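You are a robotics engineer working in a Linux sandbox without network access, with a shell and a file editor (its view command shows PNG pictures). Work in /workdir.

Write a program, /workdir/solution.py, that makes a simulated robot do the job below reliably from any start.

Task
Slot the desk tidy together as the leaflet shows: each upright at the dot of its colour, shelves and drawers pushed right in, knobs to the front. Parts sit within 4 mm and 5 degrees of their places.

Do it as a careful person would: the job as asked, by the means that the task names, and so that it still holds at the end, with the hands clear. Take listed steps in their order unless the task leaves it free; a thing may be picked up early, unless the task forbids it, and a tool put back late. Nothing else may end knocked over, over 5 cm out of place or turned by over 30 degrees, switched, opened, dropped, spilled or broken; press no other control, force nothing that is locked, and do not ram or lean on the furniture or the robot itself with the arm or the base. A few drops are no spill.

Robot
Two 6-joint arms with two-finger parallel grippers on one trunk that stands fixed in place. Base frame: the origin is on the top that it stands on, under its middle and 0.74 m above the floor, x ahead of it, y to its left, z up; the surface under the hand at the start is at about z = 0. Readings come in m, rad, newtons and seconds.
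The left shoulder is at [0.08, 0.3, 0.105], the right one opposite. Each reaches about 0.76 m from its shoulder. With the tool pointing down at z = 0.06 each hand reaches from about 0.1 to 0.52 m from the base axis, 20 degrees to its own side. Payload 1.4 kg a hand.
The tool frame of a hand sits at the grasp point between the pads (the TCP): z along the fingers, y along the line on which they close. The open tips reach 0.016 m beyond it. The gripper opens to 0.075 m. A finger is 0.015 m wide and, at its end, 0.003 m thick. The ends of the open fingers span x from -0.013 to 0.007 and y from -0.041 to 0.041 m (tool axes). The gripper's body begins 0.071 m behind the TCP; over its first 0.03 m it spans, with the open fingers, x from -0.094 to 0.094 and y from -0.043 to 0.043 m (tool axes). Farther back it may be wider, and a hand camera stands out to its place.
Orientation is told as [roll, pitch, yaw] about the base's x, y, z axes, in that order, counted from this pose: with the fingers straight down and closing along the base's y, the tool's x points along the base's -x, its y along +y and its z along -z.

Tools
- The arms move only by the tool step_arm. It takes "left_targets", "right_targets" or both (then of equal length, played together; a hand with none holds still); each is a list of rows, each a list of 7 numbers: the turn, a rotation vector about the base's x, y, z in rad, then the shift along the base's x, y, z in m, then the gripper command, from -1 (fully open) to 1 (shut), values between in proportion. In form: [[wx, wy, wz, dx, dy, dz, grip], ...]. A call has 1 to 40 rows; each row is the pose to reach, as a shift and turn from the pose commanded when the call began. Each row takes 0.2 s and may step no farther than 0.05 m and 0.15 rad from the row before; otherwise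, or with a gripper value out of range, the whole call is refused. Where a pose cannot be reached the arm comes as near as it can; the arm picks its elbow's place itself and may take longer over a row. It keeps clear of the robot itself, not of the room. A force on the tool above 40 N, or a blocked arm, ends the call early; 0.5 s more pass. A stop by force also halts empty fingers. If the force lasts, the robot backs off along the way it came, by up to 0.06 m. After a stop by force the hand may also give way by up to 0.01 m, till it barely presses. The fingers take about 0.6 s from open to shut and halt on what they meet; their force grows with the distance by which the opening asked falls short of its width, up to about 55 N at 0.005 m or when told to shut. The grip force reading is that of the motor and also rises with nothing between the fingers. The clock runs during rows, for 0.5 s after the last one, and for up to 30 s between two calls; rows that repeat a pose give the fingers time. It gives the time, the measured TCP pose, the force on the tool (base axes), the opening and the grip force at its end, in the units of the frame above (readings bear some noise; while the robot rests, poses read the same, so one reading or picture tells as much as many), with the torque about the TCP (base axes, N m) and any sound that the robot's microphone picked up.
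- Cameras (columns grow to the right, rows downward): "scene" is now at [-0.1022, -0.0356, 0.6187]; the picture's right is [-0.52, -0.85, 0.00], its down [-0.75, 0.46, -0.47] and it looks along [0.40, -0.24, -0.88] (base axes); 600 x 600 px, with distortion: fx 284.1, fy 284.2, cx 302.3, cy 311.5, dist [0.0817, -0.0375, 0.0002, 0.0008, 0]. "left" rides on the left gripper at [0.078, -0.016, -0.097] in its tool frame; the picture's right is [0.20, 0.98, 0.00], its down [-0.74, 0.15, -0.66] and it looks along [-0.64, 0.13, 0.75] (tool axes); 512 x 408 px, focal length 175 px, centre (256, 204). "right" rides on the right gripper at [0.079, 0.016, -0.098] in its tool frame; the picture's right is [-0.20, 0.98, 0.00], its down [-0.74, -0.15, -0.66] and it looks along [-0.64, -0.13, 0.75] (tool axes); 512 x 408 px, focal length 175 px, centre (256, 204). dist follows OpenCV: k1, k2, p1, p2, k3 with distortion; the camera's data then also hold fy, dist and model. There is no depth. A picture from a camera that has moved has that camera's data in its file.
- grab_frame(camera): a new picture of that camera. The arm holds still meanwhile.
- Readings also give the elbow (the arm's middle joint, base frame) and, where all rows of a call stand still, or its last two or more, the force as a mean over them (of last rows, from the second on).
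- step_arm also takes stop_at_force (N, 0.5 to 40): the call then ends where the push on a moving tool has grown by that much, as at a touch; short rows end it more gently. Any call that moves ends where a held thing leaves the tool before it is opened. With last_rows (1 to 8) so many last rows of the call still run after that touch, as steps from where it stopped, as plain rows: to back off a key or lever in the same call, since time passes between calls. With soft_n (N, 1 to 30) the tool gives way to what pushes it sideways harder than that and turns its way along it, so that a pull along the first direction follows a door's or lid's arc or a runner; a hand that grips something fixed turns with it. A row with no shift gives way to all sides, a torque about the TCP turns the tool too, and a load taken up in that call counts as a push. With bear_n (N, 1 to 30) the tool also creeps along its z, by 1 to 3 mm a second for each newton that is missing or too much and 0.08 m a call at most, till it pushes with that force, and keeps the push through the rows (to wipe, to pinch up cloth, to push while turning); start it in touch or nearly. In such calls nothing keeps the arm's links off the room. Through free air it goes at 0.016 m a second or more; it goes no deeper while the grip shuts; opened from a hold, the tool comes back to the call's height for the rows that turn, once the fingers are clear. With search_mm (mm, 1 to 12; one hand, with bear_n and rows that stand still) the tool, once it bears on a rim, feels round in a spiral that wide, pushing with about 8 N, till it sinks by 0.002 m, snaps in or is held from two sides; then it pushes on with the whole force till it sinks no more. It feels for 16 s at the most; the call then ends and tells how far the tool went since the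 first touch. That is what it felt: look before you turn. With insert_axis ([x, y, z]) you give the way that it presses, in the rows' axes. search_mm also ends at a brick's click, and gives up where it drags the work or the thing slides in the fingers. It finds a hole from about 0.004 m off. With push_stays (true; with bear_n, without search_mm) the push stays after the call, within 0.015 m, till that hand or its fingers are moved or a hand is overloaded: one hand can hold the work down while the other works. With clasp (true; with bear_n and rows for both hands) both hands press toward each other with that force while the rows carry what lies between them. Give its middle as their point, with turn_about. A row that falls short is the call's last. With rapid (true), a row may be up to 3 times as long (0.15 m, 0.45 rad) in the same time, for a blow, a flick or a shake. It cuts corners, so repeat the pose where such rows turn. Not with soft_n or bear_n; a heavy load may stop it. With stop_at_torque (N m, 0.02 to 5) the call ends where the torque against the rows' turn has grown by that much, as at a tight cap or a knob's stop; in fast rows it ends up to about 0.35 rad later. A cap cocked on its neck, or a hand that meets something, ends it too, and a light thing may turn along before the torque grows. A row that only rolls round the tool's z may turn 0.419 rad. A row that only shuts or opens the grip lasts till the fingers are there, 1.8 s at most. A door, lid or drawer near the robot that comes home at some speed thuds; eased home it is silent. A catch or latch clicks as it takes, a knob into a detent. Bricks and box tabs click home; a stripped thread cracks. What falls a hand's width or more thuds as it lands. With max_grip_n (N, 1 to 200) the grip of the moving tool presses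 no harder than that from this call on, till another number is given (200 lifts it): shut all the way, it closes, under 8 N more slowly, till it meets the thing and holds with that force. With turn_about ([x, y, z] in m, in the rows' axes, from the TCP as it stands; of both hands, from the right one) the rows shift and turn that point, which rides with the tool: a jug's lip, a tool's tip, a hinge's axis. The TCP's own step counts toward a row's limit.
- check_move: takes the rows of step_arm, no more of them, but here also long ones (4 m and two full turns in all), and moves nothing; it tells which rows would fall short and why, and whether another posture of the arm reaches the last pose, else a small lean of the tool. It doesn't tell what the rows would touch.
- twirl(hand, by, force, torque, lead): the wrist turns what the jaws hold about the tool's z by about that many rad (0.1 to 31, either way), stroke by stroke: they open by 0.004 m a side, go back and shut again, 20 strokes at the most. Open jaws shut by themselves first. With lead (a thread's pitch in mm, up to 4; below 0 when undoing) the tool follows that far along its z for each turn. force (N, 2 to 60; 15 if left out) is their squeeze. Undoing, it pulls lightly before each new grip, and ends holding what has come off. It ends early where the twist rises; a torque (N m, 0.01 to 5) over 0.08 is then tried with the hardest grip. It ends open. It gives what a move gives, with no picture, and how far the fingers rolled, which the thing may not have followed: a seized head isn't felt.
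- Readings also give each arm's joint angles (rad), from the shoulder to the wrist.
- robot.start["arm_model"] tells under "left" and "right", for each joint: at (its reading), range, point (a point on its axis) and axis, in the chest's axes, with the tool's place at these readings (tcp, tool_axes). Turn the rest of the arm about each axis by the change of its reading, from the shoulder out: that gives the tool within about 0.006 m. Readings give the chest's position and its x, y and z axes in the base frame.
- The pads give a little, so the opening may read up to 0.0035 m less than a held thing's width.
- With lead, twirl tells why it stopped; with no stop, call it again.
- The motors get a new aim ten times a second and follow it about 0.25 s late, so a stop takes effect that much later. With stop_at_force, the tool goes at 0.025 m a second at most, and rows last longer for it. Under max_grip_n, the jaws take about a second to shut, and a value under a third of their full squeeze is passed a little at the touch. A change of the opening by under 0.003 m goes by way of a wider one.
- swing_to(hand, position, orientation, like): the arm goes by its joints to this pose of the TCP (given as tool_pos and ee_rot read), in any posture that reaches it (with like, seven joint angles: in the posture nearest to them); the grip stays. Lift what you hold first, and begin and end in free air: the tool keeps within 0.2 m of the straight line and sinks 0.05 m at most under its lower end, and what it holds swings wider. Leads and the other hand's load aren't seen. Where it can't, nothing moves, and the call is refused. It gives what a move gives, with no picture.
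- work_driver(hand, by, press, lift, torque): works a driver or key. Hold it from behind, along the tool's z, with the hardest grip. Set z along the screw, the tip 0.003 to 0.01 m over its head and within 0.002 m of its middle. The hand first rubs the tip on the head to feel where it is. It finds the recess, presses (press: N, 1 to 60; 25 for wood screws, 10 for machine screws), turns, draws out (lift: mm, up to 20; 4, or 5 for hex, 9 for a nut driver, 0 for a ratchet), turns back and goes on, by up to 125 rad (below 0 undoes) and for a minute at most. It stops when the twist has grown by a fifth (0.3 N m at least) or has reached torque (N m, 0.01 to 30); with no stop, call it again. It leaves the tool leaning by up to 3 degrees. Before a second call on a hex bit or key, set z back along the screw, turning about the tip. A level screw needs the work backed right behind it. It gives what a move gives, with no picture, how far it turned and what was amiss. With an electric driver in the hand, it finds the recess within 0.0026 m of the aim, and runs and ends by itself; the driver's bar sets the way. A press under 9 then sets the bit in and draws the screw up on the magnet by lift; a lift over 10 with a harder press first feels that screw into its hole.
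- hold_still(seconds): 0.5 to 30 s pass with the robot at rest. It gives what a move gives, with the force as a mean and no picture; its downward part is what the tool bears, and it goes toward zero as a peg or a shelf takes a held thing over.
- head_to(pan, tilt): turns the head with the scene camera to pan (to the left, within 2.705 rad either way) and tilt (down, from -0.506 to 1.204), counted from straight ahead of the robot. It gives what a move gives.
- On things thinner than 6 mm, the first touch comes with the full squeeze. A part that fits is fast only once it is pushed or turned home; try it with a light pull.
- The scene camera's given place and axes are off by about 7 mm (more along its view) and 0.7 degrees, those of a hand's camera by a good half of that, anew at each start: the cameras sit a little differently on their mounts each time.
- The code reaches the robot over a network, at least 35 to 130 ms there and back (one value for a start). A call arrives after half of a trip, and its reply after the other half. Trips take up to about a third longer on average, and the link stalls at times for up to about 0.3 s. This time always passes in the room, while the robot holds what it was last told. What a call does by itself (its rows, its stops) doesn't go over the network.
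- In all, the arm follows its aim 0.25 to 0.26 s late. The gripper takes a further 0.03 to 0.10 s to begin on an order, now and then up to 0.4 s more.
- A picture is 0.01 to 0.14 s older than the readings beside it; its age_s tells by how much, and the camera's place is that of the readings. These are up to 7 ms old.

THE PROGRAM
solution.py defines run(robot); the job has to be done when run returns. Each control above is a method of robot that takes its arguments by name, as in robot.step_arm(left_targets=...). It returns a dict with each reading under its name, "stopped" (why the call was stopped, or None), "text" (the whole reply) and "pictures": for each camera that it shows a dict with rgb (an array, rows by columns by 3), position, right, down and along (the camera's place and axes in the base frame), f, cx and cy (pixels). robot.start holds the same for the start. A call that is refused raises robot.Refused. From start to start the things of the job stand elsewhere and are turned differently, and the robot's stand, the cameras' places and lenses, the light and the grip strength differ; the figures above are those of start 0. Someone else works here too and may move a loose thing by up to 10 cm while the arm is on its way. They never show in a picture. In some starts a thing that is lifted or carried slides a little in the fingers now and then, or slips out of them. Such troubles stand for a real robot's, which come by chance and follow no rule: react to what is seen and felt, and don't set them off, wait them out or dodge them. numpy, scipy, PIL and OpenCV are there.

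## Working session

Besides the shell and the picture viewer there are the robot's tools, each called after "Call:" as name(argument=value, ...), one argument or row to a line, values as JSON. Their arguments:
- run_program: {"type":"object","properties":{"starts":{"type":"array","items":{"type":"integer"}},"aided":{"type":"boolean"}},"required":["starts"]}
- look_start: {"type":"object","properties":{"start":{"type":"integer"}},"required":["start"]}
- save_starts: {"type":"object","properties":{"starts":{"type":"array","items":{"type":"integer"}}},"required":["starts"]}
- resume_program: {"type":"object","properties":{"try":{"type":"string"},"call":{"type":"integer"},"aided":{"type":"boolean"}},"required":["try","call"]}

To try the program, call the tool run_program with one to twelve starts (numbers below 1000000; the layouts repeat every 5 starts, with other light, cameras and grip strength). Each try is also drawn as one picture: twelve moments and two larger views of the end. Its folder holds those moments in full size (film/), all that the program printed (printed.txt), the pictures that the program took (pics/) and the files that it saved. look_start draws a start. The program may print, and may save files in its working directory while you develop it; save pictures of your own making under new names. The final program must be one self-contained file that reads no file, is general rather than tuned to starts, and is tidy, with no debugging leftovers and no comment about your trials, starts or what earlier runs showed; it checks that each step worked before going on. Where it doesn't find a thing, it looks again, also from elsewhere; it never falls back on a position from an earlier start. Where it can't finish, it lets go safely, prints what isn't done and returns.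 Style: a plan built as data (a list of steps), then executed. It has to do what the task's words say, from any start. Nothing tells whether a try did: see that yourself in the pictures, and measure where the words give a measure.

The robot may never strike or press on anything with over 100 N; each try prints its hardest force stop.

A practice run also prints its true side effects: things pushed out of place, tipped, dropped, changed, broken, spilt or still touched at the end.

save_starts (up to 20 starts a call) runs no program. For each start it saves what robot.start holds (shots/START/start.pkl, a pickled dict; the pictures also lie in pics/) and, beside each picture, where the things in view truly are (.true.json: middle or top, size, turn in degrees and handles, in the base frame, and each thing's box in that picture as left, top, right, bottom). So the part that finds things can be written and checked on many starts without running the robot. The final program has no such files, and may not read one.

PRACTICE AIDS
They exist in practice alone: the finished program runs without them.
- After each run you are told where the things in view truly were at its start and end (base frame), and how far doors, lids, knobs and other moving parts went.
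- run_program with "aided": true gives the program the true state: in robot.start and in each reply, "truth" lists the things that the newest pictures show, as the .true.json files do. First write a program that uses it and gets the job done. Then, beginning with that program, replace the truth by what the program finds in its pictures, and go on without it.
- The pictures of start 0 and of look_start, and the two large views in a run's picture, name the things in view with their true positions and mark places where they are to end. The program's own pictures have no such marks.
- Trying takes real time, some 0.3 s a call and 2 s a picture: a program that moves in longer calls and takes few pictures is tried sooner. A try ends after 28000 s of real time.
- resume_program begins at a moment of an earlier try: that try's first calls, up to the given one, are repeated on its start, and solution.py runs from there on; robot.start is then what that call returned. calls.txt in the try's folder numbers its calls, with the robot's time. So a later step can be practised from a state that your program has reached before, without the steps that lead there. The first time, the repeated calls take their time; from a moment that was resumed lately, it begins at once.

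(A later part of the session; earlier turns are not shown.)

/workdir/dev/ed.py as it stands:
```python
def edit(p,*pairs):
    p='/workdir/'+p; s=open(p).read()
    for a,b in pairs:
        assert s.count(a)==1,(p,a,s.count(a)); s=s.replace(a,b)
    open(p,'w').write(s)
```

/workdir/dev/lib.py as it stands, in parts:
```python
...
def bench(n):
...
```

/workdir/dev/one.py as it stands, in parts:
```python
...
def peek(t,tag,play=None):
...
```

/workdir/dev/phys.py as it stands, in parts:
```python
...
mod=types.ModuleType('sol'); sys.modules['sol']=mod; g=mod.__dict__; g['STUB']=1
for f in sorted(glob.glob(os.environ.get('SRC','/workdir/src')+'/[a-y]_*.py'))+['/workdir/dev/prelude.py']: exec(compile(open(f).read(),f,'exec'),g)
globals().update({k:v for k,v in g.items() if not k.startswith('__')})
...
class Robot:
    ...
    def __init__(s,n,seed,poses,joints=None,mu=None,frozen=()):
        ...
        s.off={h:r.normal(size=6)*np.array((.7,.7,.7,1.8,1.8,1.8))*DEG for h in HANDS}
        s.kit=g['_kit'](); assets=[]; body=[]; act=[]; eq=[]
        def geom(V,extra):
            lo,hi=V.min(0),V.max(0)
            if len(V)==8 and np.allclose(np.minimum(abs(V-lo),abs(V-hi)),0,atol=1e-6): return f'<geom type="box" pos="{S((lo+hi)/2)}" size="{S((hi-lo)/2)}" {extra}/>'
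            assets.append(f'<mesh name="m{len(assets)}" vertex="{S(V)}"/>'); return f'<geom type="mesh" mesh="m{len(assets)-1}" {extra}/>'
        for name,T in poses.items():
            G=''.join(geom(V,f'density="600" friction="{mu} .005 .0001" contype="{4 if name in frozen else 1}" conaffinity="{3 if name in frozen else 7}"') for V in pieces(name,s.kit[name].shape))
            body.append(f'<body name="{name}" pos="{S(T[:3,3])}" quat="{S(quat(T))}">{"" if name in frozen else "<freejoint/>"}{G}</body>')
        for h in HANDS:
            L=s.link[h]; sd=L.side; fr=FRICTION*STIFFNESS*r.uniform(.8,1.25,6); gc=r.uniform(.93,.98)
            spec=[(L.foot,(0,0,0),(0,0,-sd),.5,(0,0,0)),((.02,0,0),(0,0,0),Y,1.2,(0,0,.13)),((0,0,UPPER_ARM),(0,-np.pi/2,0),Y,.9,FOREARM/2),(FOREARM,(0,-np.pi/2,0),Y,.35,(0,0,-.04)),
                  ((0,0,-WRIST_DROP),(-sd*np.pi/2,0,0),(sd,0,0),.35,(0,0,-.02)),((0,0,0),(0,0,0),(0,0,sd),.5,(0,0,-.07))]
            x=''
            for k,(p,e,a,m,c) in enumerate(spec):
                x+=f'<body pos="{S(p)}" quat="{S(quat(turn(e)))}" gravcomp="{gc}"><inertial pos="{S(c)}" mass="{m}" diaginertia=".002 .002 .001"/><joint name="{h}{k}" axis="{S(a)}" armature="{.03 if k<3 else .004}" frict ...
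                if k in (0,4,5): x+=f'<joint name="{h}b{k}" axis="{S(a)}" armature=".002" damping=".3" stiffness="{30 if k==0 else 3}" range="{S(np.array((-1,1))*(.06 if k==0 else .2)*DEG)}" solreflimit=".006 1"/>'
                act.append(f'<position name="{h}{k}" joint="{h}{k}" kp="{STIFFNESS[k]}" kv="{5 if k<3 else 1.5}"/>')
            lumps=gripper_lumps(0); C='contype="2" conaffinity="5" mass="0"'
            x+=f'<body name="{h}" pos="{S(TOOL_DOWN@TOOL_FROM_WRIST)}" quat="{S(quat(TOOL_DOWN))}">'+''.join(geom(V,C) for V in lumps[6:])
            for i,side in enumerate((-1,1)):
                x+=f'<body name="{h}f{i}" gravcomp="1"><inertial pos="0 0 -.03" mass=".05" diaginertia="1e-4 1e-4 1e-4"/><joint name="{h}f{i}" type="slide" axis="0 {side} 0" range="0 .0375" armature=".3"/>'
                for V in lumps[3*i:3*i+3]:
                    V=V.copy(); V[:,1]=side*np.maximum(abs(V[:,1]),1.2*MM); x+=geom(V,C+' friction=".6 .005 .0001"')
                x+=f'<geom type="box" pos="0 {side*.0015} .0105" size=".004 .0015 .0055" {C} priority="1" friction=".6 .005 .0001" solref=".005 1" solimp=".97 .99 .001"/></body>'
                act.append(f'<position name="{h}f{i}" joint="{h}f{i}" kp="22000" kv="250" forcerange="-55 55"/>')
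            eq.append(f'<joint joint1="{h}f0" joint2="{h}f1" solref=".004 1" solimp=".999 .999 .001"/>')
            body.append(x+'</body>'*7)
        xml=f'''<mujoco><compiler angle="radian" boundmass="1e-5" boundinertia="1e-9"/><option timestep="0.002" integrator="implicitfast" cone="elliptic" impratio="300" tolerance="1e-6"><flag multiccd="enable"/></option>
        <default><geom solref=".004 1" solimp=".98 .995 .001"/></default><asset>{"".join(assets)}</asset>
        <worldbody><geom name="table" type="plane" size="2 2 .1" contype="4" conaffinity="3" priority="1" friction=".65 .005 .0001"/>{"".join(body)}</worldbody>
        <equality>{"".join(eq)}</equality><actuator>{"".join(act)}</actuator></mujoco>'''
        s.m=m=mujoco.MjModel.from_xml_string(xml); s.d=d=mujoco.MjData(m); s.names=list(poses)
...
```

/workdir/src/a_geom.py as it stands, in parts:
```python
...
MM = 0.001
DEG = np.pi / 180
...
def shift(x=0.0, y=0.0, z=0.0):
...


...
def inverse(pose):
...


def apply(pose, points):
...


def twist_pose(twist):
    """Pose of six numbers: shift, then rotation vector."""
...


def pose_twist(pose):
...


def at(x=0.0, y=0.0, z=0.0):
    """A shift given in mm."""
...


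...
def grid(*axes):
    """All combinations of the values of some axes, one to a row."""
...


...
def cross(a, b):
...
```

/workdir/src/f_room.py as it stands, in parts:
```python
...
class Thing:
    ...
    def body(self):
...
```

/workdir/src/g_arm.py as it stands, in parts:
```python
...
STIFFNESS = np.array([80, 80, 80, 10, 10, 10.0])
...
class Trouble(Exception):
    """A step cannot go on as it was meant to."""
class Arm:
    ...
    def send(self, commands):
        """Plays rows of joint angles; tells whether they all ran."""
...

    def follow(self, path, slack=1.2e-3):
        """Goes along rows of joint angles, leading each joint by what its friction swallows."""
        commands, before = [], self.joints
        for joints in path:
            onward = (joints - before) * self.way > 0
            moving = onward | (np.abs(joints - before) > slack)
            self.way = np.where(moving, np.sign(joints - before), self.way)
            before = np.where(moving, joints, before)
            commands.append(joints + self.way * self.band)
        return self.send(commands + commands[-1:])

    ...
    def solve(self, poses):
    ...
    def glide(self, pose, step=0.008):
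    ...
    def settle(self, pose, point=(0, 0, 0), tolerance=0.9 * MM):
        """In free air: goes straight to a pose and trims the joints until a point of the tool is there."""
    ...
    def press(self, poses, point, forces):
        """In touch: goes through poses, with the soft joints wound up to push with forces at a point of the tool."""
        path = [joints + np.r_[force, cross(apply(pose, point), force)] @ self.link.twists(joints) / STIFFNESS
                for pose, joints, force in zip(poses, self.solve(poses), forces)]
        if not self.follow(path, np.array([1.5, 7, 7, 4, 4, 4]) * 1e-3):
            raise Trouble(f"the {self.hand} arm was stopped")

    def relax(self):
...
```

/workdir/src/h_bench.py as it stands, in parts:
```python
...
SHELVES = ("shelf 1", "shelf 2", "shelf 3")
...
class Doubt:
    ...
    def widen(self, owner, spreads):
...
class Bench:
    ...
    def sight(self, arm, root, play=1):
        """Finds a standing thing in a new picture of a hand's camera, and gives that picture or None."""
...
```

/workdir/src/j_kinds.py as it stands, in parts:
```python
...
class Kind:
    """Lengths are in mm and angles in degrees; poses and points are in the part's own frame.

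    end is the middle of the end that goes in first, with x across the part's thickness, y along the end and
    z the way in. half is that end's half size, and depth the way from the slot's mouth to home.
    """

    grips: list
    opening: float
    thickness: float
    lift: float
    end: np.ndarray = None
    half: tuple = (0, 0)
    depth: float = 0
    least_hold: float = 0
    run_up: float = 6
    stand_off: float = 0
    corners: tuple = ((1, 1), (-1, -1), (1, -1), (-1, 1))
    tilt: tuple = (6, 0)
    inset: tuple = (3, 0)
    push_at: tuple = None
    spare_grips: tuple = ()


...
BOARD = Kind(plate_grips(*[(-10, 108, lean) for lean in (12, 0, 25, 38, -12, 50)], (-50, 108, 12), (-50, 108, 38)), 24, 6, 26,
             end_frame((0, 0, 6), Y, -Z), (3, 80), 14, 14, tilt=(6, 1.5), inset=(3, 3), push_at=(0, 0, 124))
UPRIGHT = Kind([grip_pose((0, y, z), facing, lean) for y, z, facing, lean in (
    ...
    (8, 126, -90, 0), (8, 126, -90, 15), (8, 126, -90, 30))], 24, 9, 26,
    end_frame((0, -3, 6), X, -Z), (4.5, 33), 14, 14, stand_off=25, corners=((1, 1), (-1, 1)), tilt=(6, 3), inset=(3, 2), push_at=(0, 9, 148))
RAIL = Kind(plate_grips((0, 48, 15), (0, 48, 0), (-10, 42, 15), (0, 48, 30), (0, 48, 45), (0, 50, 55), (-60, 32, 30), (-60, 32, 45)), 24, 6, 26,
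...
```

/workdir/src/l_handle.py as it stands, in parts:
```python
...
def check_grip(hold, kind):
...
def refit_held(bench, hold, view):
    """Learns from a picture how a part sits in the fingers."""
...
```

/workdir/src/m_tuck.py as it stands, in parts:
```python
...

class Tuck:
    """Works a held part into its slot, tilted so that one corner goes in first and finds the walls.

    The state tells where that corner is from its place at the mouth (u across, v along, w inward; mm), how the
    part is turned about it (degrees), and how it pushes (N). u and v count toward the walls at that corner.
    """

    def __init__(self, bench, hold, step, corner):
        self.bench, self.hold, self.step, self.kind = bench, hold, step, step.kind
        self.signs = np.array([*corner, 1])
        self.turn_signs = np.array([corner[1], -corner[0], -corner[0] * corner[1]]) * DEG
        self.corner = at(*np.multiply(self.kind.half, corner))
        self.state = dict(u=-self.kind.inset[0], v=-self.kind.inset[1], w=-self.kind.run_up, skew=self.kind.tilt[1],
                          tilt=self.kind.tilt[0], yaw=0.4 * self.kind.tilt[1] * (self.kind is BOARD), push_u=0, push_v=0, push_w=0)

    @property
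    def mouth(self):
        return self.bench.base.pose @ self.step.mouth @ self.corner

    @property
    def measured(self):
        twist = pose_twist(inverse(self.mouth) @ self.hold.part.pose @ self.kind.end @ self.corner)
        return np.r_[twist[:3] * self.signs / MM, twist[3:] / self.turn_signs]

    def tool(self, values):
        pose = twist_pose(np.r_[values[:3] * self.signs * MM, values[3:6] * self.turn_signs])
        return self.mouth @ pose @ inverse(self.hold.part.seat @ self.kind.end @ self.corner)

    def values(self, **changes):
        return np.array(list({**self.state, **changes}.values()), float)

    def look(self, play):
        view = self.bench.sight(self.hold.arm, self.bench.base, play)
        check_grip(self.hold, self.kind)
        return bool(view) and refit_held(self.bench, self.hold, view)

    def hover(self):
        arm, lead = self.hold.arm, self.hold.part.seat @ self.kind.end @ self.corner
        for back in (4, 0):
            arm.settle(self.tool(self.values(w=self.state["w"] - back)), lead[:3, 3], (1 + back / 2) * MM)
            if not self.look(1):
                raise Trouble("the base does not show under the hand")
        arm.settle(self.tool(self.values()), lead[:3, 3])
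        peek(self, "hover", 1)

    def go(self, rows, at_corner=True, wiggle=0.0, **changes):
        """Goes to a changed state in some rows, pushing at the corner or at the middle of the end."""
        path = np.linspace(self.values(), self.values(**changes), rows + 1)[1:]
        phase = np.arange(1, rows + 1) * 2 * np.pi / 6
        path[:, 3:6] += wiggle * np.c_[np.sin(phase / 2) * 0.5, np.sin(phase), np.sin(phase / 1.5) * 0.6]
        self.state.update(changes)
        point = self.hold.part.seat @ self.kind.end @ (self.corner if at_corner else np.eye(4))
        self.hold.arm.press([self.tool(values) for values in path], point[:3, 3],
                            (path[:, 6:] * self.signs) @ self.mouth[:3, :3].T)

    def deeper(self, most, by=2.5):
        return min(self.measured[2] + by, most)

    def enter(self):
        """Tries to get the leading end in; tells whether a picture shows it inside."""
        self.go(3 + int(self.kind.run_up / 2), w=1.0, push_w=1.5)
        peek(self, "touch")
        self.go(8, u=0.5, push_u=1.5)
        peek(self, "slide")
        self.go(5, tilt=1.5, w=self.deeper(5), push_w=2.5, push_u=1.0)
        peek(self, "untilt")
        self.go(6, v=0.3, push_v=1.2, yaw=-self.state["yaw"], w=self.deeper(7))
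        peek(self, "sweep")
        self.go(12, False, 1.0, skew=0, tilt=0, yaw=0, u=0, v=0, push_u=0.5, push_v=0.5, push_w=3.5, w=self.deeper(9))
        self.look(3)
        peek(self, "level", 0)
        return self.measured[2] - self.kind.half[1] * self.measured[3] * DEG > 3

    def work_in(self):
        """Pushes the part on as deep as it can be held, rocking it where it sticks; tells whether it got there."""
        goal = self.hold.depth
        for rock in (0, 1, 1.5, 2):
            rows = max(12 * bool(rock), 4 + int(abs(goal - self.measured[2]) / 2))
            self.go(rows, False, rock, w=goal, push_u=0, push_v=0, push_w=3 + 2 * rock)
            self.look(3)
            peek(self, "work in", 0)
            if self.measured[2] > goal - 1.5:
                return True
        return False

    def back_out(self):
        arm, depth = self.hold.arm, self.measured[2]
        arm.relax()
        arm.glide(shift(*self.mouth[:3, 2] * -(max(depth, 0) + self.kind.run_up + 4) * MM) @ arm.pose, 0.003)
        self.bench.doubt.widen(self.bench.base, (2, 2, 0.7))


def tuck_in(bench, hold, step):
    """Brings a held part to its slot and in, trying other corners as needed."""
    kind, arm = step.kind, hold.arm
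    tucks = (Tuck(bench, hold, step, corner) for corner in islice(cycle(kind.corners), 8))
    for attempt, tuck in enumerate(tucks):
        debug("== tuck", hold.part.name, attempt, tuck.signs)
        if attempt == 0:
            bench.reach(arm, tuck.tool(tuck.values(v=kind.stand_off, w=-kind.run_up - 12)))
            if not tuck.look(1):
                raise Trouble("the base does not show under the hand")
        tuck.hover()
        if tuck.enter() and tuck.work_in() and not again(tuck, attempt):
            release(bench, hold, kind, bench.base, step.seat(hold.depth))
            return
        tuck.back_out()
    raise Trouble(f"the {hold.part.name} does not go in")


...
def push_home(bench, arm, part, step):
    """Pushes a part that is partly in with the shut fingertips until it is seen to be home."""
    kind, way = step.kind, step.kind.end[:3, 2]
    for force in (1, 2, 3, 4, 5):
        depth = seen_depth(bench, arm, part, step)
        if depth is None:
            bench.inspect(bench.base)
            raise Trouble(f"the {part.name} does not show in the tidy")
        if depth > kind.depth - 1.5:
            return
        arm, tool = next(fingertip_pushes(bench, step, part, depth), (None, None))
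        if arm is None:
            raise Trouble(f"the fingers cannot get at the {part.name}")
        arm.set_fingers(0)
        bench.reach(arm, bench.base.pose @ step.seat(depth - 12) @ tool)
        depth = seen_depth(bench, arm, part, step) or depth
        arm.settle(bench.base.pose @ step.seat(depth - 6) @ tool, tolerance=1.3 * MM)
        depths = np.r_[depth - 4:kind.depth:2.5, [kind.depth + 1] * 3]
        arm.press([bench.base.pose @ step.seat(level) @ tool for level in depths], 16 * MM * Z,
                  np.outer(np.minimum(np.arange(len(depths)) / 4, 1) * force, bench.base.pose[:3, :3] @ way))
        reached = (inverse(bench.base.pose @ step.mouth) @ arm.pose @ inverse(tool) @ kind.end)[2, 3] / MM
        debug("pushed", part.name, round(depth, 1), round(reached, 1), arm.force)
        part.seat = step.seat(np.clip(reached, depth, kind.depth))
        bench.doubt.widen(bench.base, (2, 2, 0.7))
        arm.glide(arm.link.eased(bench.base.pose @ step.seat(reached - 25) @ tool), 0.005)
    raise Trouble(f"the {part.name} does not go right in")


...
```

```bash
cd /workdir && sed -i 's/priority="1" friction=".6 .005 .0001" solref/priority="1" friction=".47 .005 .0001" solref/' dev/phys.py && cat > /tmp/e.py <<'EOF'
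import sys; sys.path.insert(0,'/workdir/dev')
from ed import edit
edit('src/g_arm.py',
('''    def follow(self, path, slack=1.2e-3):
        """Goes along rows of joint angles, leading each joint by what its friction swallows."""
        commands, before = [], self.joints
        for joints in path:
            onward = (joints - before) * self.way > 0
            moving = onward | (np.abs(joints - before) > slack)
''','''    def follow(self, path):
        """Goes along rows of joint angles, leading each joint by what its friction swallows."""
        commands, before = [], self.joints
        for joints in path:
            onward = (joints - before) * self.way > 0
            moving = onward | (np.abs(joints - before) > 1.2e-3)
'''),
('''        """In touch: goes through poses, with the soft joints wound up to push with forces at a point of the tool."""
        path = [joints + np.r_[force, cross(apply(pose, point), force)] @ self.link.twists(joints) / STIFFNESS
                for pose, joints, force in zip(poses, self.solve(poses), forces)]
        if not self.follow(path, np.array([1.5, 7, 7, 4, 4, 4]) * 1e-3):
            raise Trouble(f"the {self.hand} arm was stopped")
''','''        """In touch: goes on from the first of some poses, the soft joints wound up to push at a point of the tool."""
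        path, commands = self.solve(poses), []
        for pose, before, joints, force in zip(poses[1:], path, path[1:], forces[1:]):
            twists = self.link.twists(joints)
            giving = np.linalg.solve(twists, np.r_[force * 0.3 * MM, 0, 0, 0])
            lead = np.clip((joints - before + giving) / 6e-4, -1, 1) * self.band
            commands.append(joints + lead + np.r_[force, cross(apply(pose, point), force)] @ twists / STIFFNESS)
        self.way = np.zeros(6)
        if not self.send(commands + commands[-1:]):
            raise Trouble(f"the {self.hand} arm was stopped")
'''))
s=open('src/m_tuck.py').read()
a=s.index('class Tuck:'); b=s.index('def tuck_in')
s=s[:a]+'''class Tuck:
    """Works a held part into its slot, tilted so that one corner goes in first and finds the walls.

    The state tells where that corner is from its place at the mouth (u across, v along, w inward; mm), how the
    part is turned about it (degrees), and how it pushes (N). u and v count toward the walls at that corner.
    """

    def __init__(self, bench, hold, step, corner):
        self.bench, self.hold, self.step, self.kind = bench, hold, step, step.kind
        self.signs = np.array([*corner, 1])
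        self.turn_signs = np.array([corner[1], -corner[0], -corner[0] * corner[1]]) * DEG
        self.corner = at(*np.multiply(self.kind.half, corner))
        self.state = dict(u=-self.kind.inset[0], v=-self.kind.inset[1], w=-self.kind.run_up,
                          skew=self.kind.tilt[1], tilt=self.kind.tilt[0], yaw=0, push_u=0, push_v=0, push_w=0)

    @property
    def mouth(self):
        return self.bench.base.pose @ self.step.mouth @ self.corner

    @property
    def measured(self):
        twist = pose_twist(inverse(self.mouth) @ self.hold.part.pose @ self.kind.end @ self.corner)
        return np.r_[twist[:3] * self.signs / MM, twist[3:] / self.turn_signs]

    @property
    def depth(self):
        """How far in the middle of the leading end is."""
        return (inverse(self.mouth) @ self.hold.part.pose @ self.kind.end)[2, 3] / MM

    def tool(self, values):
        pose = twist_pose(np.r_[values[:3] * self.signs * MM, values[3:6] * self.turn_signs])
        return self.mouth @ pose @ inverse(self.hold.part.seat @ self.kind.end @ self.corner)

    def values(self, **changes):
        return np.array(list({**self.state, **changes}.values()), float)

    def look(self, play):
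        view = self.bench.sight(self.hold.arm, self.bench.base, play)
        check_grip(self.hold, self.kind)
        return bool(view) and refit_held(self.bench, self.hold, view)

    def hover(self):
        arm, lead = self.hold.arm, self.hold.part.seat @ self.kind.end @ self.corner
        for back in (4, 0):
            arm.settle(self.tool(self.values(w=self.state["w"] - back)), lead[:3, 3], (1 + back / 2) * MM)
            if not self.look(1):
                raise Trouble("the base does not show under the hand")
        arm.settle(self.tool(self.values()), lead[:3, 3])
        peek(self, "hover", 1)

    def anchor(self, axes):
        """Takes the corner's place along some axes to be where it is."""
        self.state.update({axis: value for axis, value in zip("uvw", self.measured) if axis in axes})

    def go(self, rows, at_corner=True, wiggle=(0, 0, 0, 0, 0, 0), **changes):
        """Goes to a changed state in some rows, pushing at the corner or at the middle of the end."""
        path = np.linspace(self.values(), self.values(**changes), rows + 1)
        path[:, :6] += np.sin(np.outer(np.linspace(0, 2 * np.pi, rows + 1), (1, 2, 1, 1, 2, 1))) * wiggle
        self.state.update(changes)
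        point = self.hold.part.seat @ self.kind.end @ (self.corner if at_corner else np.eye(4))
        self.hold.arm.press([self.tool(values) for values in path], point[:3, 3],
                            (path[:, 6:] * self.signs) @ self.mouth[:3, :3].T)

    def catch(self):
        """Slides the leading corner over the mouth until it meets the slot's side; tells whether it sank in."""
        kind, force = self.kind, self.kind.force
        if kind.backing:
            self.go(4, v=self.state["v"] - kind.backing)
        self.go(2 + int(kind.run_up / 2), w=1.5)
        peek(self, "touch")
        self.go(2, push_w=force)
        self.go(8, u=0.5, push_u=1.5)
        peek(self, "slide")
        if self.measured[0] > 6:
            return False
        self.anchor("uw")
        self.go(6, tilt=1.5, w=self.state["w"] + 4, push_u=0.5)
        peek(self, "untilt")
        for _ in range(2):
            if self.measured[2] < 6:
                self.anchor("w")
                self.go(8, wiggle=(0, 0, 0, 0, 0.5, kind.wiggle), w=self.state["w"] + 4)
                peek(self, "sink")
        return self.measured[2] > 2.5

    def sweep(self):
        """Takes the far corner off the rim and lets the leading one slide to the slot's end."""
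        self.anchor("uvw")
        self.go(3, w=max(self.state["w"] - 2.5, 3), skew=self.kind.tilt[1], push_u=0.3, push_w=0)
        peek(self, "lift")
        self.go(8, wiggle=(0, 0, 0, 0, 0, self.kind.wiggle / 2), v=max(self.state["v"], 0) + 1, push_v=1.0)
        peek(self, "sweep")

    def work_in(self):
        """Pushes the part on as deep as it is to be held, rocking it where it sticks; tells whether it got there."""
        kind, goal, stalls = self.kind, self.hold.depth, 0
        while stalls < 3:
            before = self.depth
            self.anchor("uvw")
            w = min(self.state["w"] + max(3.5, 0.3 * self.state["w"]), goal + 2)
            skew = kind.tilt[1] * np.interp(w, (4.5, 8, 14), (1, 0.55, 0))
            rock = np.array((0, 0.5 * (skew == 0), 0, 0.3, 0.4, kind.wiggle)) * (0.7 + 0.5 * stalls)
            self.go(8, False, rock, w=w, skew=skew, tilt=0, push_u=0, push_v=0.8 * (skew > 0), push_w=kind.force * (1 + 0.5 * stalls))
            peek(self, "work in")
            if self.depth > goal - 1:
                return True
            stalls = stalls + 1 if self.depth < before + 1 else 0
        return self.depth > kind.least_hold - 3

    def enter(self):
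        if not self.catch():
            return False
        for _ in range(2):
            if self.kind.tilt[1]:
                self.sweep()
            if self.work_in():
                return True
            if not self.look(3) or self.measured[2] < 2.5:
                break
        return False

    def back_out(self):
        arm, depth = self.hold.arm, self.measured[2]
        arm.relax()
        arm.glide(shift(*self.mouth[:3, 2] * -(max(depth, 0) + self.kind.run_up + 4) * MM) @ arm.pose, 0.003)
        self.bench.doubt.widen(self.bench.base, (2, 2, 0.7))


'''+s[b:]
s=s.replace('if tuck.enter() and tuck.work_in() and not again','if tuck.enter() and not again')
s=s.replace('depths = np.r_[depth - 4:kind.depth:2.5','depths = np.r_[depth - 6:kind.depth:2.5')
open('src/m_tuck.py','w').write(s)
edit('src/j_kinds.py',('''    push_at: tuple = None
''','''    backing: float = 0
    force: float = 1.5
    wiggle: float = 0.7
    push_at: tuple = None
'''),('tilt=(6, 1.5), inset=(3, 3)','tilt=(7, 3), inset=(3, 4)'),('tilt=(6, 3), inset=(3, 2),','tilt=(7, 7), inset=(3, 0), backing=6, wiggle=1.2,'))
EOF
python3 /tmp/e.py; cat > dev/o.sh <<'EOF'
#!/bin/bash
export OMP_NUM_THREADS=1 OPENBLAS_NUM_THREADS=1; cd /workdir/dev
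python3 one.py "$@" 2>&1 | awk '/STEP|Trace/{o=1} o' | grep -vE "settle|learn|offsets|find |refit|travel" | sed 's/\[ */[/g; s/ *\]/]/g; s/  */ /g' | cut -c1-230
EOF
cat > dev/many.sh <<'EOF'
#!/bin/bash
# many.sh "layouts" "seeds" "steps"
export OMP_NUM_THREADS=1 OPENBLAS_NUM_THREADS=1; cd /workdir/dev; mkdir -p /tmp/m
for t in $3; do for l in $1; do for s in $2; do echo $l $s $t; done; done; done | xargs -P2 -L1 sh -c 'python3 one.py $0 $(($1+100*$0+1000*$2)) $2 > /tmp/m/$0_$1_$2.txt 2>&1; tail -1 /tmp/m/$0_$1_$2.txt | cut -c8-170 | sed "s/\[ */[/g; s/ *\]/]/g; s/  */ /g"'
EOF
cat > dev/l.sh <<'EOF'
#!/bin/bash
cat /tmp/m/$1.txt | awk '/STEP|Trace/{o=1} o' | grep -vE "settle|learn|offsets|find |refit|travel" | sed 's/\[ */[/g; s/ *\]/]/g; s/  */ /g' | cut -c1-${2:-230}
EOF
chmod +x dev/*.sh; dev/o.sh 3 0 2; dev/o.sh 3 0 3
```

```text
 0.0 STEP stand the back board in the base
 0.0 hold stand the back board in the base back board left 2 14 0.0
 15.3 gripped back board [0.09 0.04 -0.05 0.02 0. -0.02] 0.005109729449020748
 18.5 == tuck back board 0 [1 1 1]
 36.1 > hover [-1.1 -1.8 -5.7 2.7 6.7 0.] true [-0.7 -2.5 -5.8 2.9 6.6 0.1]
 37.9 > touch [-3.3 -4.5 0.6 3.2 7.1 0.] true [-2.9 -5.1 0.4 3.3 7.1 0.1] base@[-6. -5. 0.][0.1 -0.3 -1.6]
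 41.5 > slide [1.9 -4.6 2.4 3.1 6.7 0.2] true [0. -4.1 1.7 3. 7.1 -0.3] base@[0. -37. 0.][-1.8 -0.1 -1.]
 43.5 > untilt [1.2 -7.6 9.5 3.8 1.8 0.1] true [0. -7.2 8.9 3.7 1.9 -0.1] base@[0. -7. 0.][-0.4 -0. -0.2] base@[0. -146. 0.][-0.2 -0. -0.1]
 44.9 > lift [1.2 -7.6 9.5 3.8 1.8 0.1] true [0. -7.2 9. 3.7 1.9 -0.1] base@[0. -7. 0.][-0.4 -0. -0.2] base@[0. -146. 0.][-0.2 -0. -0.1]
 47.3 > sweep [0.2 0.4 5.1 2.9 1.5 -0.] true [0.2 -0. 4.9 2.9 1.5 -0.] base@[0. 0. 0.][-0. -0.9 -0.3] base@[0. 0. 0.][-0.4 0.2 -0.] base@[0. 0. 0.][-0. -0.2 -0.1]
 49.7 > work in [-1.3 1.3 10.1 1.4 0.4 -0.] true [0.1 -0.1 10. 1.6 0.1 0.1] base@[-6. 0. 0.][-0.1 -0.8 -0.5]
 52.1 > work in [-1.5 1.7 13.9 0. 0.1 -0.] true [-0. 0.1 13.8 0.3 -0.3 0.] base@[-6. 0. 0.][-0.1 -0.9 0.1] base@[-0. 0. 0.][-0. -0.2 0.1] base@[-6. -160. 0.][0. 0. -0.]
 56.7 seen back board [0.2 -0.39 0.38 -0.25 0.01 -0.22]
RESULT ok layout 3 seed 0 step 2 mu 0.64 tucks 1 worst (0.2, 0.0) base [0. 0. -0.] sim 64 cpu 5 
 0.0 STEP stand the red upright at its dot
 0.0 hold stand the red upright at its dot red upright right 4 14 0.22
 15.9 gripped red upright [2.48 -0.99 -1.62 -0.29 0.91 -0.97] 0.006079495229449669
 19.1 == tuck red upright 0 [1 1 1]
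 36.3 > hover [-0.4 1.5 -5.2 6.8 6.8 -0.7] true [5.6 58.4 -46.3 -35.1 6.8 3.7]
 39.7 > touch [-8.9 -8.5 -2.5 7.8 7.4 0.7] true [-1.6 40.4 -36.3 -27.4 6.5 3.4] back@[3. -83. -104.][0.5 1.8 -2.4]
 43.3 > slide [11.5 -3.5 7.8 6.3 4.4 0.9] true [15.8 41. -28.3 -25.9 3.9 2.8] back@[18. -83. -104.][-0.4 1. -1.1]
 46.3 == tuck red upright 1 [-1 1 1]
 58.9 > hover [-2.5 0. -5.5 7. 6.8 0.] true [-3.2 -0.1 -4.8 6.8 6.7 -0.3]
 62.3 > touch [-1.1 -4.5 -0.4 7.2 6.6 -0.1] true [-2.1 -3.4 0.5 6.9 6.4 -0.7] back@[-8. -79. -24.][-0. 0.1 -0.]
 65.9 > slide [11. -2.6 2.3 7. 5.2 -1.2] true [9.4 2.2 -1.4 2.7 4.6 -2.8]
 68.7 == tuck red upright 2 [1 1 1]
RESULT FAIL layout 3 seed 0 step 3 mu 0.64 tucks 2 worst (40.3, 103.3) base [12. 1. -3.] sim 74 cpu 11 the base does not show under the hand
```

```bash
cd /workdir && cat > /tmp/e.py <<'EOF'
import sys; sys.path.insert(0,'/workdir/dev')
from ed import edit
edit('dev/phys.py',
('''            body.append(f'<body name="{name}"''','''            k=name.split()[-1]; k='shelf' if name in SHELVES else k
            box=dict(upright=(-4.5,4.5,-48,42,20,148),board=(-101,101,-3,3,20,124),rail=(-111,111,-3,3,14,67),panel=(-35,35,-3,3,0,74),shelf=(-28.25,28.25,-45,45,0,6),drawer=(-24.5,24.5,-44,44,0,35),base=(-31.75,31.75,-36,30,5,20)).get(k)
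            if box: G+=geom(grid(box[:2],box[2:4],box[4:])*MM,'mass="0" contype="8" conaffinity="0"')
            body.append(f'<body name="{name}"'''),
('''size=".004 .0015 .0055" {C} priority''','''size=".004 .0015 .0055" mass="0" contype="0" conaffinity="8" priority'''))
EOF
python3 /tmp/e.py;  dev/o.sh 3 0 3
```

```text
 0.0 STEP stand the red upright at its dot
 0.0 hold stand the red upright at its dot red upright right 4 14 0.22
 15.9 gripped red upright [-0.09 0.06 -0.15 -0.03 0.03 0.08] 0.008031279998932604
 19.1 == tuck red upright 0 [1 1 1]
 36.3 > hover [-3. -0. -5.9 7. 7. 0.] true [-2.3 -0.9 -6.2 6.7 6.9 0.2]
 39.7 > touch [-3.3 -4. -1.9 7. 7. 0.3] true [-3.2 -3.7 -2.2 6.7 7. 0.7] back@[-2. -80. -25.][0.1 1.3 -0.8]
 43.3 > slide [1.1 -3.5 3.2 6.6 6.7 0.5] true [-0.1 -2.9 2.9 6.2 7.2 0.6] base@[0. -3. 0.][-1.4 0.1 -1.2] back@[1. -79. -19.][-0. 0.1 -0.1]
 45.3 > untilt [1.2 -3.6 7.1 6.8 1.4 0.4] true [0. -3.1 6.8 6.2 2. 0.4] base@[-0. -66. 0.][-0.1 -0.5 -1.] back@[0. -79. -15.][0.3 0.9 -0.5] base@[0. -2. 0.][-0.9 0.2 0.]
 46.7 > lift [1.3 -3.5 6.3 6.8 1.4 0.4] true [0. -3. 6. 6.1 2. 0.4] base@[0. -2. 0.][-0.7 -0.1 0.4] back@[0. -79. -16.][-0.1 0.1 -0.]
 49.1 > sweep [-0.3 1.5 4.9 6.9 1.8 0.2] true [0. -0.2 3.9 6.2 2.1 -0.2] base@[0. 0. 0.][-0.4 -0.8 0.1]
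 51.5 > work in [-1.2 2.5 10. 3.3 0.2 0.1] true [-0.2 -0.2 8.8 2.8 0.3 -0.4] base@[-0. 0. 0.][-0.1 -1.1 -0.8]
 53.9 > work in [-1.5 3.5 14.9 0.1 0. -0.] true [-0.2 0.2 13.8 -0.2 0. -0.4] base@[-0. 0. 13.][-0.1 -1.2 -0.7] base@[0. -78. 0.][0. 0.1 -0.2] base@[-3. -78. 0.][0. 0. -0.1]
 59.1 seen red upright [0.29 -0.06 0.33 0.02 -0.13 -0.19]
RESULT ok layout 3 seed 0 step 3 mu 0.64 tucks 1 worst (0.3, 0.0) base [-0. -0. 0.] sim 71 cpu 10 
```

```bash
cd /workdir && time dev/many.sh "0 6 2 3 4" "0" "2 3 4 5 6 7 8 9 10 11 12 13 14"
```

```text
ok layout 6 seed 2600 step 2 mu 0.60 tucks 1 worst (0.1, 0.1) base [0. 0. -0.] sim 57 cpu 4 
ok layout 0 seed 2000 step 2 mu 0.61 tucks 1 worst (0.3, 0.0) base [0. 0. -0.] sim 64 cpu 5 
ok layout 3 seed 2300 step 2 mu 0.77 tucks 1 worst (0.3, 0.0) base [0. 0. -0.] sim 66 cpu 5 
ok layout 2 seed 2200 step 2 mu 0.66 tucks 1 worst (0.1, 0.0) base [0. 0. -0.] sim 67 cpu 5 
ok layout 4 seed 2400 step 2 mu 0.72 tucks 1 worst (0.2, 0.0) base [0. 0. -0.] sim 54 cpu 4 
ok layout 0 seed 3000 step 3 mu 0.55 tucks 1 worst (0.1, 0.3) base [0. -7. 1.] sim 76 cpu 12 
ok layout 6 seed 3600 step 3 mu 0.44 tucks 1 worst (0.3, 0.0) base [-1. -2. -0.] sim 80 cpu 12 
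ok layout 2 seed 3200 step 3 mu 0.71 tucks 1 worst (0.2, 0.1) base [0. -2. 0.] sim 80 cpu 13 
ok layout 3 seed 3300 step 3 mu 0.70 tucks 2 worst (0.3, 0.0) base [0. -2. -0.] sim 101 cpu 16 
ok layout 4 seed 3400 step 3 mu 0.62 tucks 1 worst (0.2, 0.1) base [0. -1. 0.] sim 75 cpu 11 
ok layout 0 seed 4000 step 4 mu 0.55 tucks 2 worst (0.2, 0.0) base [0. 0. -0.] sim 88 cpu 14 
ok layout 6 seed 4600 step 4 mu 0.47 tucks 1 worst (0.2, 0.0) base [0. -0. 0.] sim 66 cpu 10 
ok layout 2 seed 4200 step 4 mu 0.60 tucks 1 worst (0.2, 0.1) base [0. -0. 0.] sim 80 cpu 13 
ok layout 3 seed 4300 step 4 mu 0.51 tucks 1 worst (0.2, 0.0) base [0. -0. 0.] sim 83 cpu 14 
FAIL layout 0 seed 5000 step 5 mu 0.37 tucks 0 worst (35.9, 70.1) base [0. 4. 0.] sim 28 cpu 5 the base does not show under the hand
ok layout 4 seed 4400 step 4 mu 0.69 tucks 1 worst (0.2, 0.0) base [-0. -0. 0.] sim 79 cpu 12 
ok layout 6 seed 5600 step 5 mu 0.65 tucks 1 worst (0.1, 0.3) base [0. -0. -0.] sim 66 cpu 9 
ok layout 2 seed 5200 step 5 mu 0.48 tucks 1 worst (0.2, 0.0) base [0. -0. -0.] sim 65 cpu 12 
ok layout 3 seed 5300 step 5 mu 0.72 tucks 2 worst (0.2, 0.0) base [-0. -0. -0.] sim 81 cpu 13 
ok layout 4 seed 5400 step 5 mu 0.68 tucks 1 worst (0.3, 0.0) base [0. -0. -0.] sim 67 cpu 10 
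ok layout 6 seed 6600 step 6 mu 0.37 tucks 1 worst (0.1, 0.4) base [0. -0. 0.] sim 58 cpu 12 
ok layout 0 seed 6000 step 6 mu 0.63 tucks 3 worst (0.3, 0.1) base [0. -0. -0.] sim 107 cpu 27 
ok layout 2 seed 6200 step 6 mu 0.58 tucks 1 worst (0.2, 0.3) base [-0. -0. -0.] sim 72 cpu 14 
ok layout 3 seed 6300 step 6 mu 0.45 tucks 1 worst (0.2, 0.2) base [0. -0. 0.] sim 59 cpu 11 
ok layout 4 seed 6400 step 6 mu 0.39 tucks 1 worst (0.2, 0.2) base [-0. -0. -0.] sim 62 cpu 10 
ok layout 6 seed 7600 step 7 mu 0.38 tucks 1 worst (0.3, 0.1) base [0. -0. 0.] sim 61 cpu 17 
ok layout 2 seed 7200 step 7 mu 0.70 tucks 2 worst (0.3, 0.0) base [0. -0. 0.] sim 82 cpu 21 
ok layout 0 seed 7000 step 7 mu 0.56 tucks 4 worst (0.2, 0.0) base [-0. 0. 0.] sim 133 cpu 43 
ok layout 3 seed 7300 step 7 mu 0.43 tucks 1 worst (0.3, 0.0) base [-0. -0. 0.] sim 57 cpu 20 
ok layout 4 seed 7400 step 7 mu 0.39 tucks 1 worst (0.3, 0.1) base [0. 0. -0.] sim 53 cpu 22 
ok layout 0 seed 8000 step 8 mu 0.46 tucks 1 worst (0.4, 0.0) base [0. 0. 0.] sim 64 cpu 42 
ok layout 6 seed 8600 step 8 mu 0.66 tucks 4 worst (0.4, 0.2) base [0. -0. -0.] sim 117 cpu 63 
ok layout 2 seed 8200 step 8 mu 0.53 tucks 1 worst (0.3, 0.0) base [-0. -0. 0.] sim 66 cpu 34 
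ok layout 4 seed 8400 step 8 mu 0.71 tucks 5 worst (0.4, 0.1) base [0. -0. 0.] sim 153 cpu 54 
FAIL layout 0 seed 9000 step 9 mu 0.46 tucks 0 worst (204.8, 77.3) base [0. 0. -0.] sim 17 cpu 3 the shelf 3 is not between the fingers
ok layout 3 seed 8300 step 8 mu 0.71 tucks 6 worst (0.1, 0.4) base [0. 0. -0.] sim 185 cpu 71 
ok layout 2 seed 9200 step 9 mu 0.71 tucks 1 worst (1.4, 0.1) base [14. 34. -17.] sim 117 cpu 76 
ok layout 6 seed 9600 step 9 mu 0.66 tucks 1 worst (0.6, 0.0) base [-0. 3. -2.] sim 121 cpu 111 
FAIL layout 3 seed 9300 step 9 mu 0.72 tucks 4 worst (89.5, 31.1) base [-7. 23. -15.] sim 145 cpu 113 the shelf 1 does not show in the tidy
Still running in the background as job /tmp/bash_jobs.1000/fe6fdb5d9ea5 (pid 5129).
```

```bash
cd /workdir && kill -- -$(cat /tmp/bash_jobs.1000/fe6fdb5d9ea5/pid); dev/l.sh 2_0_9 200; dev/l.sh 0_0_9;  dev/l.sh 0_0_5; dev/l.sh 3_0_8 200 | head -40
```

```text
 0.0 STEP push in the left shelf
 0.0 hold push in the left shelf shelf 1 left 3 24 0.05
 12.7 gripped shelf 1 [-0.28 -0.02 0.01 -0. -0.03 -0.01] 0.05503368918013912
 15.7 == tuck shelf 1 0 [1 1 1]
 33.7 > hover [-2.8 0. -6.1 0. 7. -0.1] true [-2.4 -0.5 -6.2 0.1 6.3 -0.7]
 35.5 > touch [-3.1 -0.2 1.2 -0. 6.9 0.1] true [-2.9 -1.1 1. 0.4 6.4 -0.7] yellow@[-6. -54. 0.][-0.1 0.1 -0.2]
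 39.1 > slide [0.6 -0.4 2.1 0.2 7. 0.2] true [-1.7 -1. 1.4 0.5 7.3 -1.9] yellow@[0. -57. 0.][-0.5 -0.1 -0.2]
 41.1 > untilt [1.9 -0.7 3. 0.2 0.6 0.1] true [-2.1 -1.2 1.7 0. 1.6 -2.3] red@[-7. -2. 0.][-0.1 -0.4 -1.5] yellow@[-6. -57. 0.][0. 0.3 -0.7]
 43.5 > sink [2.2 -0.7 3.4 0.4 0.5 0.1] true [-2.6 -1.4 2. 0.3 1.9 -2.] yellow@[-1. -57. 0.][-0.7 0.9 -2.2] red@[-7. -2. 0.][0.4 -0.3 -0.5]
 45.9 > sink [2.4 -0.1 4.3 0.4 0.6 -0.1] true [-1. -1.1 2.7 0.5 0.8 0.3] yellow@[-1. -57. 1.][-0.1 0.4 -2.2]
 48.3 > work in [0.9 0.8 12.4 -0.2 1.3 -0.1] true [-0.2 -0.1 10.8 -0.3 -0.1 0.2]
 50.7 > work in [-0.7 1.3 20.6 -0.3 1.2 -0.] true [0.3 0.3 19.1 -0.4 -1.6 0.3] red@[0. -2. 19.][-0.9 -0.2 -0.5] yellow@[-6. -57. -0.][0.8 -0. 0.2]
 53.1 > work in [-0.8 1.5 26.6 0.1 0.2 -0.1] true [-0.8 0.4 24.8 -0. -1.8 0.6] yellow@[-8. -56. 1.][0.9 0.1 -0.7]
 56.9 seen shelf 1 [-0.1 -66. -0.65 1.31 -0.06 0.12]
 56.9 push left 0.26 [0.25 0.43 -0.87] [-0.43 -0.75 -0.5]
 62.3 seen shelf 1 [0.27 -65.28 -0.21 1.5 -0.07 -0.12]
 70.3 pushed shelf 1 24.6 70.4 [-10.81 -1.21 6.64]
 72.3 PLACED base [295.32 99.86 0.65 0.13 0.06 -83.02] [264.99 102.02 0. 0. 0. -69.69]
 72.3 seen shelf 1 [1.42 -64.23 -1.09 1.31 -0.32 2.8]
 72.3 push right 0.33 [0. 0.87 -0.5] [-0. -0.5 -0.87]
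 95.9 seen shelf 1 [1.31 -64.52 -0.96 1.44 -0. 2.21]
 107.1 pushed shelf 1 25.4 96.1 [-2.25 0.39 0.92]
 109.1 seen shelf 1 [0.2 -7.28 -0.24 0.14 0.02 0.58]
 109.1 push right 0.33 [0. 0.87 -0.5] [-0. -0.5 -0.87]
 111.3 seen shelf 1 [-0.18 -8.19 0.1 -0.1 -0. 0.51]
 114.7 pushed shelf 1 81.8 93.9 [-5.35 8.7 1.92]
 116.7 seen shelf 1 [0.16 0.82 -0.02 -0. 0.09 -0.09]
RESULT ok layout 2 seed 9200 step 9 mu 0.71 tucks 1 worst (1.4, 0.1) base [14. 34. -17.] sim 117 cpu 76 
 0.0 STEP push in the left shelf
 0.0 hold push in the left shelf shelf 3 right 1 44 0.24
 13.9 gripped shelf 3 [-0.12 -0.37 0.13 0.16 -0.02 0.02] 0.055130986779294615
 16.9 grip 0.05368323924001371
RESULT FAIL layout 0 seed 9000 step 9 mu 0.46 tucks 0 worst (204.8, 77.3) base [0. 0. -0.] sim 17 cpu 3 the shelf 3 is not between the fingers
 0.0 STEP stand the green upright at its dot
 0.0 hold stand the green upright at its dot green upright right 0 14 0.12
 14.5 gripped green upright [0.55 -0.85 0.97 -0.08 0.26 0.22] 0.008020835637368407
 17.7 == tuck green upright 0 [1 1 1]
RESULT FAIL layout 0 seed 5000 step 5 mu 0.37 tucks 0 worst (35.9, 70.1) base [0. 4. 0.] sim 28 cpu 5 the base does not show under the hand
 0.0 STEP slide the lemon panel down the middle
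 0.0 hold slide the lemon panel down the middle lemon panel left 4 56 0.17
 15.3 gripped lemon panel [0.36 -0.12 0.32 0.2 0.03 -0.12] 0.004502037154658139
 18.5 == tuck lemon panel 0 [1 1 1]
 28.9 > hover [-3.3 0.2 -8.2 -0. 2. -0.1] true [-3.6 -0.3 -8.3 -0.2 2. -0.]
 30.9 > touch [-3.3 0. 1.6 -0. 2. -0.1] true [-3.9 -0.6 1.3 -0.1 2. -0.1]
 34.5 > slide [-1.1 -1.4 2.2 -0. 2.3 0.5] true [-2.9 -1.4 1.9 0.1 2.9 1.] yellow@[-4. -71. -0.][-1.4 0.8 -1.5] yellow@[-6. -68. 2.][-0.4 -0.5 -1.]
 36.5 > untilt [-1.8 -0.7 2. -0.4 1.4 0.] true [-3.6 -0.6 1.8 -0. 1.8 0.4] yellow@[-6. -68. 2.][-0.9 -0. -3.1] green@[-6. -3. 2.][0. -0.1 -0.7] green@[-6. -3. 2.][0. -0.1 -0.7]
 38.9 > sink [-1.5 -0.6 2.1 -0.4 1.3 0.3] true [-3.3 -0.9 2.1 0.2 1.7 0.6] yellow@[-4. -70. -0.][-2.1 2.2 -4.7] yellow@[-6. -67. 2.][1.4 -1.9 -3.3]
 41.3 > sink [-1.4 -0.5 2.2 -0.4 1.3 0.3] true [-3.3 -0.6 2.3 0.4 1.8 0.6] yellow@[-6. -67. 2.][-0.6 0.5 -4.] green@[-6. -2. 2.][-0.1 -0.2 -0.5]
 44.1 == tuck lemon panel 1 [1 -1 1]
 49.1 > hover [-3.1 0.1 -8.3 0. 2. 0.] true [-3.7 -0.2 -8.6 0.1 2. 0.3]
 51.1 > touch [-2.9 -0.1 2. -0.1 2.1 0.] true [-3.9 -1.2 1.9 0.2 2.1 0.3] green@[-4. -70. 0.][-0.3 0.2 -0.2]
 54.7 > slide [-0.7 -0.5 3. 0.3 2.2 0.7] true [-2.8 -2.7 3.1 1.3 2.8 1.5] green@[-5. -72. 0.][-1.5 0.2 -1.6]
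 56.7 > untilt [-1.1 -0.6 3.3 0.6 1.3 0.7] true [-2.8 -2.9 3.5 1.7 1.5 1.4] green@[-4. -72. 0.][-1.5 3.7 -1.4] yellow@[-6. -3. 2.][0.3 -2. -1.8] green@[-6. -69. 1.][0.5 -0.7 -1.2]
 59.1 > sink [-1.1 -0.5 3.1 0.7 1.3 0.3] true [-3. -2.7 3.4 1.6 1.6 1.] yellow@[-6. -3. 2.][0.2 -1.8 -2.5] green@[-4. -72. 0.][-0.8 2.3 -1.5]
 61.5 > sink [-1.1 -0.6 3. 0.7 1.3 0.3] true [-3.1 -2.9 3.4 1.7 1.6 0.9] yellow@[-6. -4. 2.][0.2 -1.8 -2.8] green@[-4. -72. -0.][-0.8 2.4 -1.5]
 63.9 > work in [-1.7 -0.5 2.8 0.5 -0.2 0.1] true [-3.2 -2.7 3.3 1.6 0.1 0.9] green@[-4. -72. -0.][-0.7 3.3 -2.1] yellow@[-6. -3. 2.][0.3 -2.5 -2.6]
 66.3 > work in [-2.5 -0.4 2.9 0.4 -0. -0.1] true [-4.4 -2.4 3.3 1.5 0.2 -0.1] green@[-4. -72. 0.][-0.2 2.4 -2.5] yellow@[-6. -3. 2.][-0.3 -1.6 -2.8]
 68.7 > work in [-3.3 -1.3 3.3 0.6 -0. -0.3] true [-5.5 -3.5 3.7 1.9 0.4 -0.3] yellow@[-6. -4. 2.][-0.7 -1. -3.6] green@[-5. -72. 1.][0.2 1.5 -2.2]
 71.1 > work in [-5.6 -4.7 3.3 1.2 -0.6 -0.] true [-4.6 -4.5 3.4 1.6 -0.6 0.4] yellow@[-6. -5. 2.][-0.7 -0.6 -3.2] green@[-6. -70. 2.][-0. 1.1 -2.3] green@[-5. -73. 1.][-0.4 0.3 -1.4]
 73.5 > work in [-6.1 -5.4 3.1 0.7 -0.1 -0.] true [-5.1 -5.1 3.2 1.5 0. 0.3] green@[-6. -70. 2.][-0.1 1.6 -4.4] yellow@[-6. -6. 2.][0. -0.6 -1.5]
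 75.9 > work in [-6.4 -5.4 3.1 0.5 -0.2 -0.2] true [-5.4 -5.2 3.3 1.6 -0.3 -0.3] yellow@[-6. -6. 2.][-0.8 -1.2 -3.1] green@[-6. -71. 2.][1.2 -0.3 -2.3] green@[-5. -74. 1.][-0.8 2.4 -0.9]
 78.9 == tuck lemon panel 2 [1 1 1]
 82.1 > hover [-3.4 0.1 -8.7 -0.1 2. -0.] true [-2.9 0.6 -8.2 0.1 2. 0.1]
 84.1 > touch [-3.3 0.2 1.2 -0. 2.1 -0.] true [-3.1 0.7 1.8 0.2 2.2 0.1] green@[-6. -2. 2.][-0. -0.1 -0.5]
 87.7 > slide [-1.2 -0.7 1.5 -0.2 2.3 0.3] true [-2.2 0.3 1.9 0. 3. 0.7] green@[-6. -2. 2.][-0. 0. -0.1] green@[-6. -3. 2.][-0. 0. -0.1]
 89.7 > untilt [-1.3 -0.4 1.2 -0.4 1.3 0.] true [-2.1 0.7 1.8 -0.1 1.8 0.5] yellow@[-6. -67. 2.][-0.8 0.1 -4.9] green@[-6. -3. 2.][-0. 0. -0.2] green@[-4. 0. -0.][0. -0.1 -0.1]
 92.1 > sink [-0.2 -0.1 1.1 -0.4 1.1 0.3] true [-1.1 1.2 1.9 -0.2 1.6 0.5] green@[-6. -2. 2.][-0.3 0.4 -3.] green@[-4. 1. -0.][0.1 -0.9 0.1] yellow@[-6. -67. 2.][-0.1 0.1 -0.6]
 94.5 > sink [-0.1 0. 1.4 -0.4 1.1 0.1] true [-1.1 1.6 1.8 -0.7 1.6 0.2] green@[-6. -2. 2.][-0.5 -0.3 -3.] yellow@[-6. -67. 2.][0. 0.1 -0.3] green@[-1. 1. -0.][0.1 -0.2 -0.1]
 97.3 == tuck lemon panel 3 [1 -1 1]
 100.3 > hover [-2.6 0.1 -7.9 -0.1 2. -0.1] true [-2.3 1.3 -8. 0.3 1.9 -0.1]
 102.3 > touch [-2.8 0.5 1.3 -0.1 2. -0.1] true [-3.8 1.1 1.3 0.4 2.2 -0.1] yellow@[-4. 0. -0.][-0.1 -0. -0.2]
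 105.9 > slide [-2.6 -0.1 2.3 0.3 2.5 0.1] true [-4.2 1.1 1.8 0. 3.1 -0.4] yellow@[-4. 1. 0.][-1.2 -0.1 -2.3] yellow@[-6. -2. 2.][-0.4 -0. -0.6] yellow@[-6. -1. 2.][-0.4 -0. -0.6]
 107.9 > untilt [-2.6 -0.8 2.3 0.7 1.2 0.2] true [-3.9 0.2 1.9 0.4 1.6 -0.] yellow@[-6. -2. 2.][-0.8 -0. -4.2]
 110.3 > sink [-1.9 -1.3 2.3 0.8 1. 0.] true [-3.2 -0.2 1.9 0.3 1.4 -0.3] yellow@[-6. -2. 2.][-0.5 -0.1 -4.6]
 112.7 > sink [-1.4 -1.4 2.5 0.9 0.9 0.] true [-2.8 -0.1 1.9 0.1 1. -0.5] yellow@[-6. -2. 2.][-0. -0.2 -4.4]
 115.5 == tuck lemon panel 4 [1 1 1]
 118.5 > hover [-3.1 0.1 -8.2 -0. 2. -0.] true [-3.3 -0.1 -8.2 -0.4 1.9 0.2]
 120.5 > touch [-3.3 -0.2 1.3 -0. 2. -0.] true [-3.9 -0.1 1.2 -0.4 2. 0.2]
```

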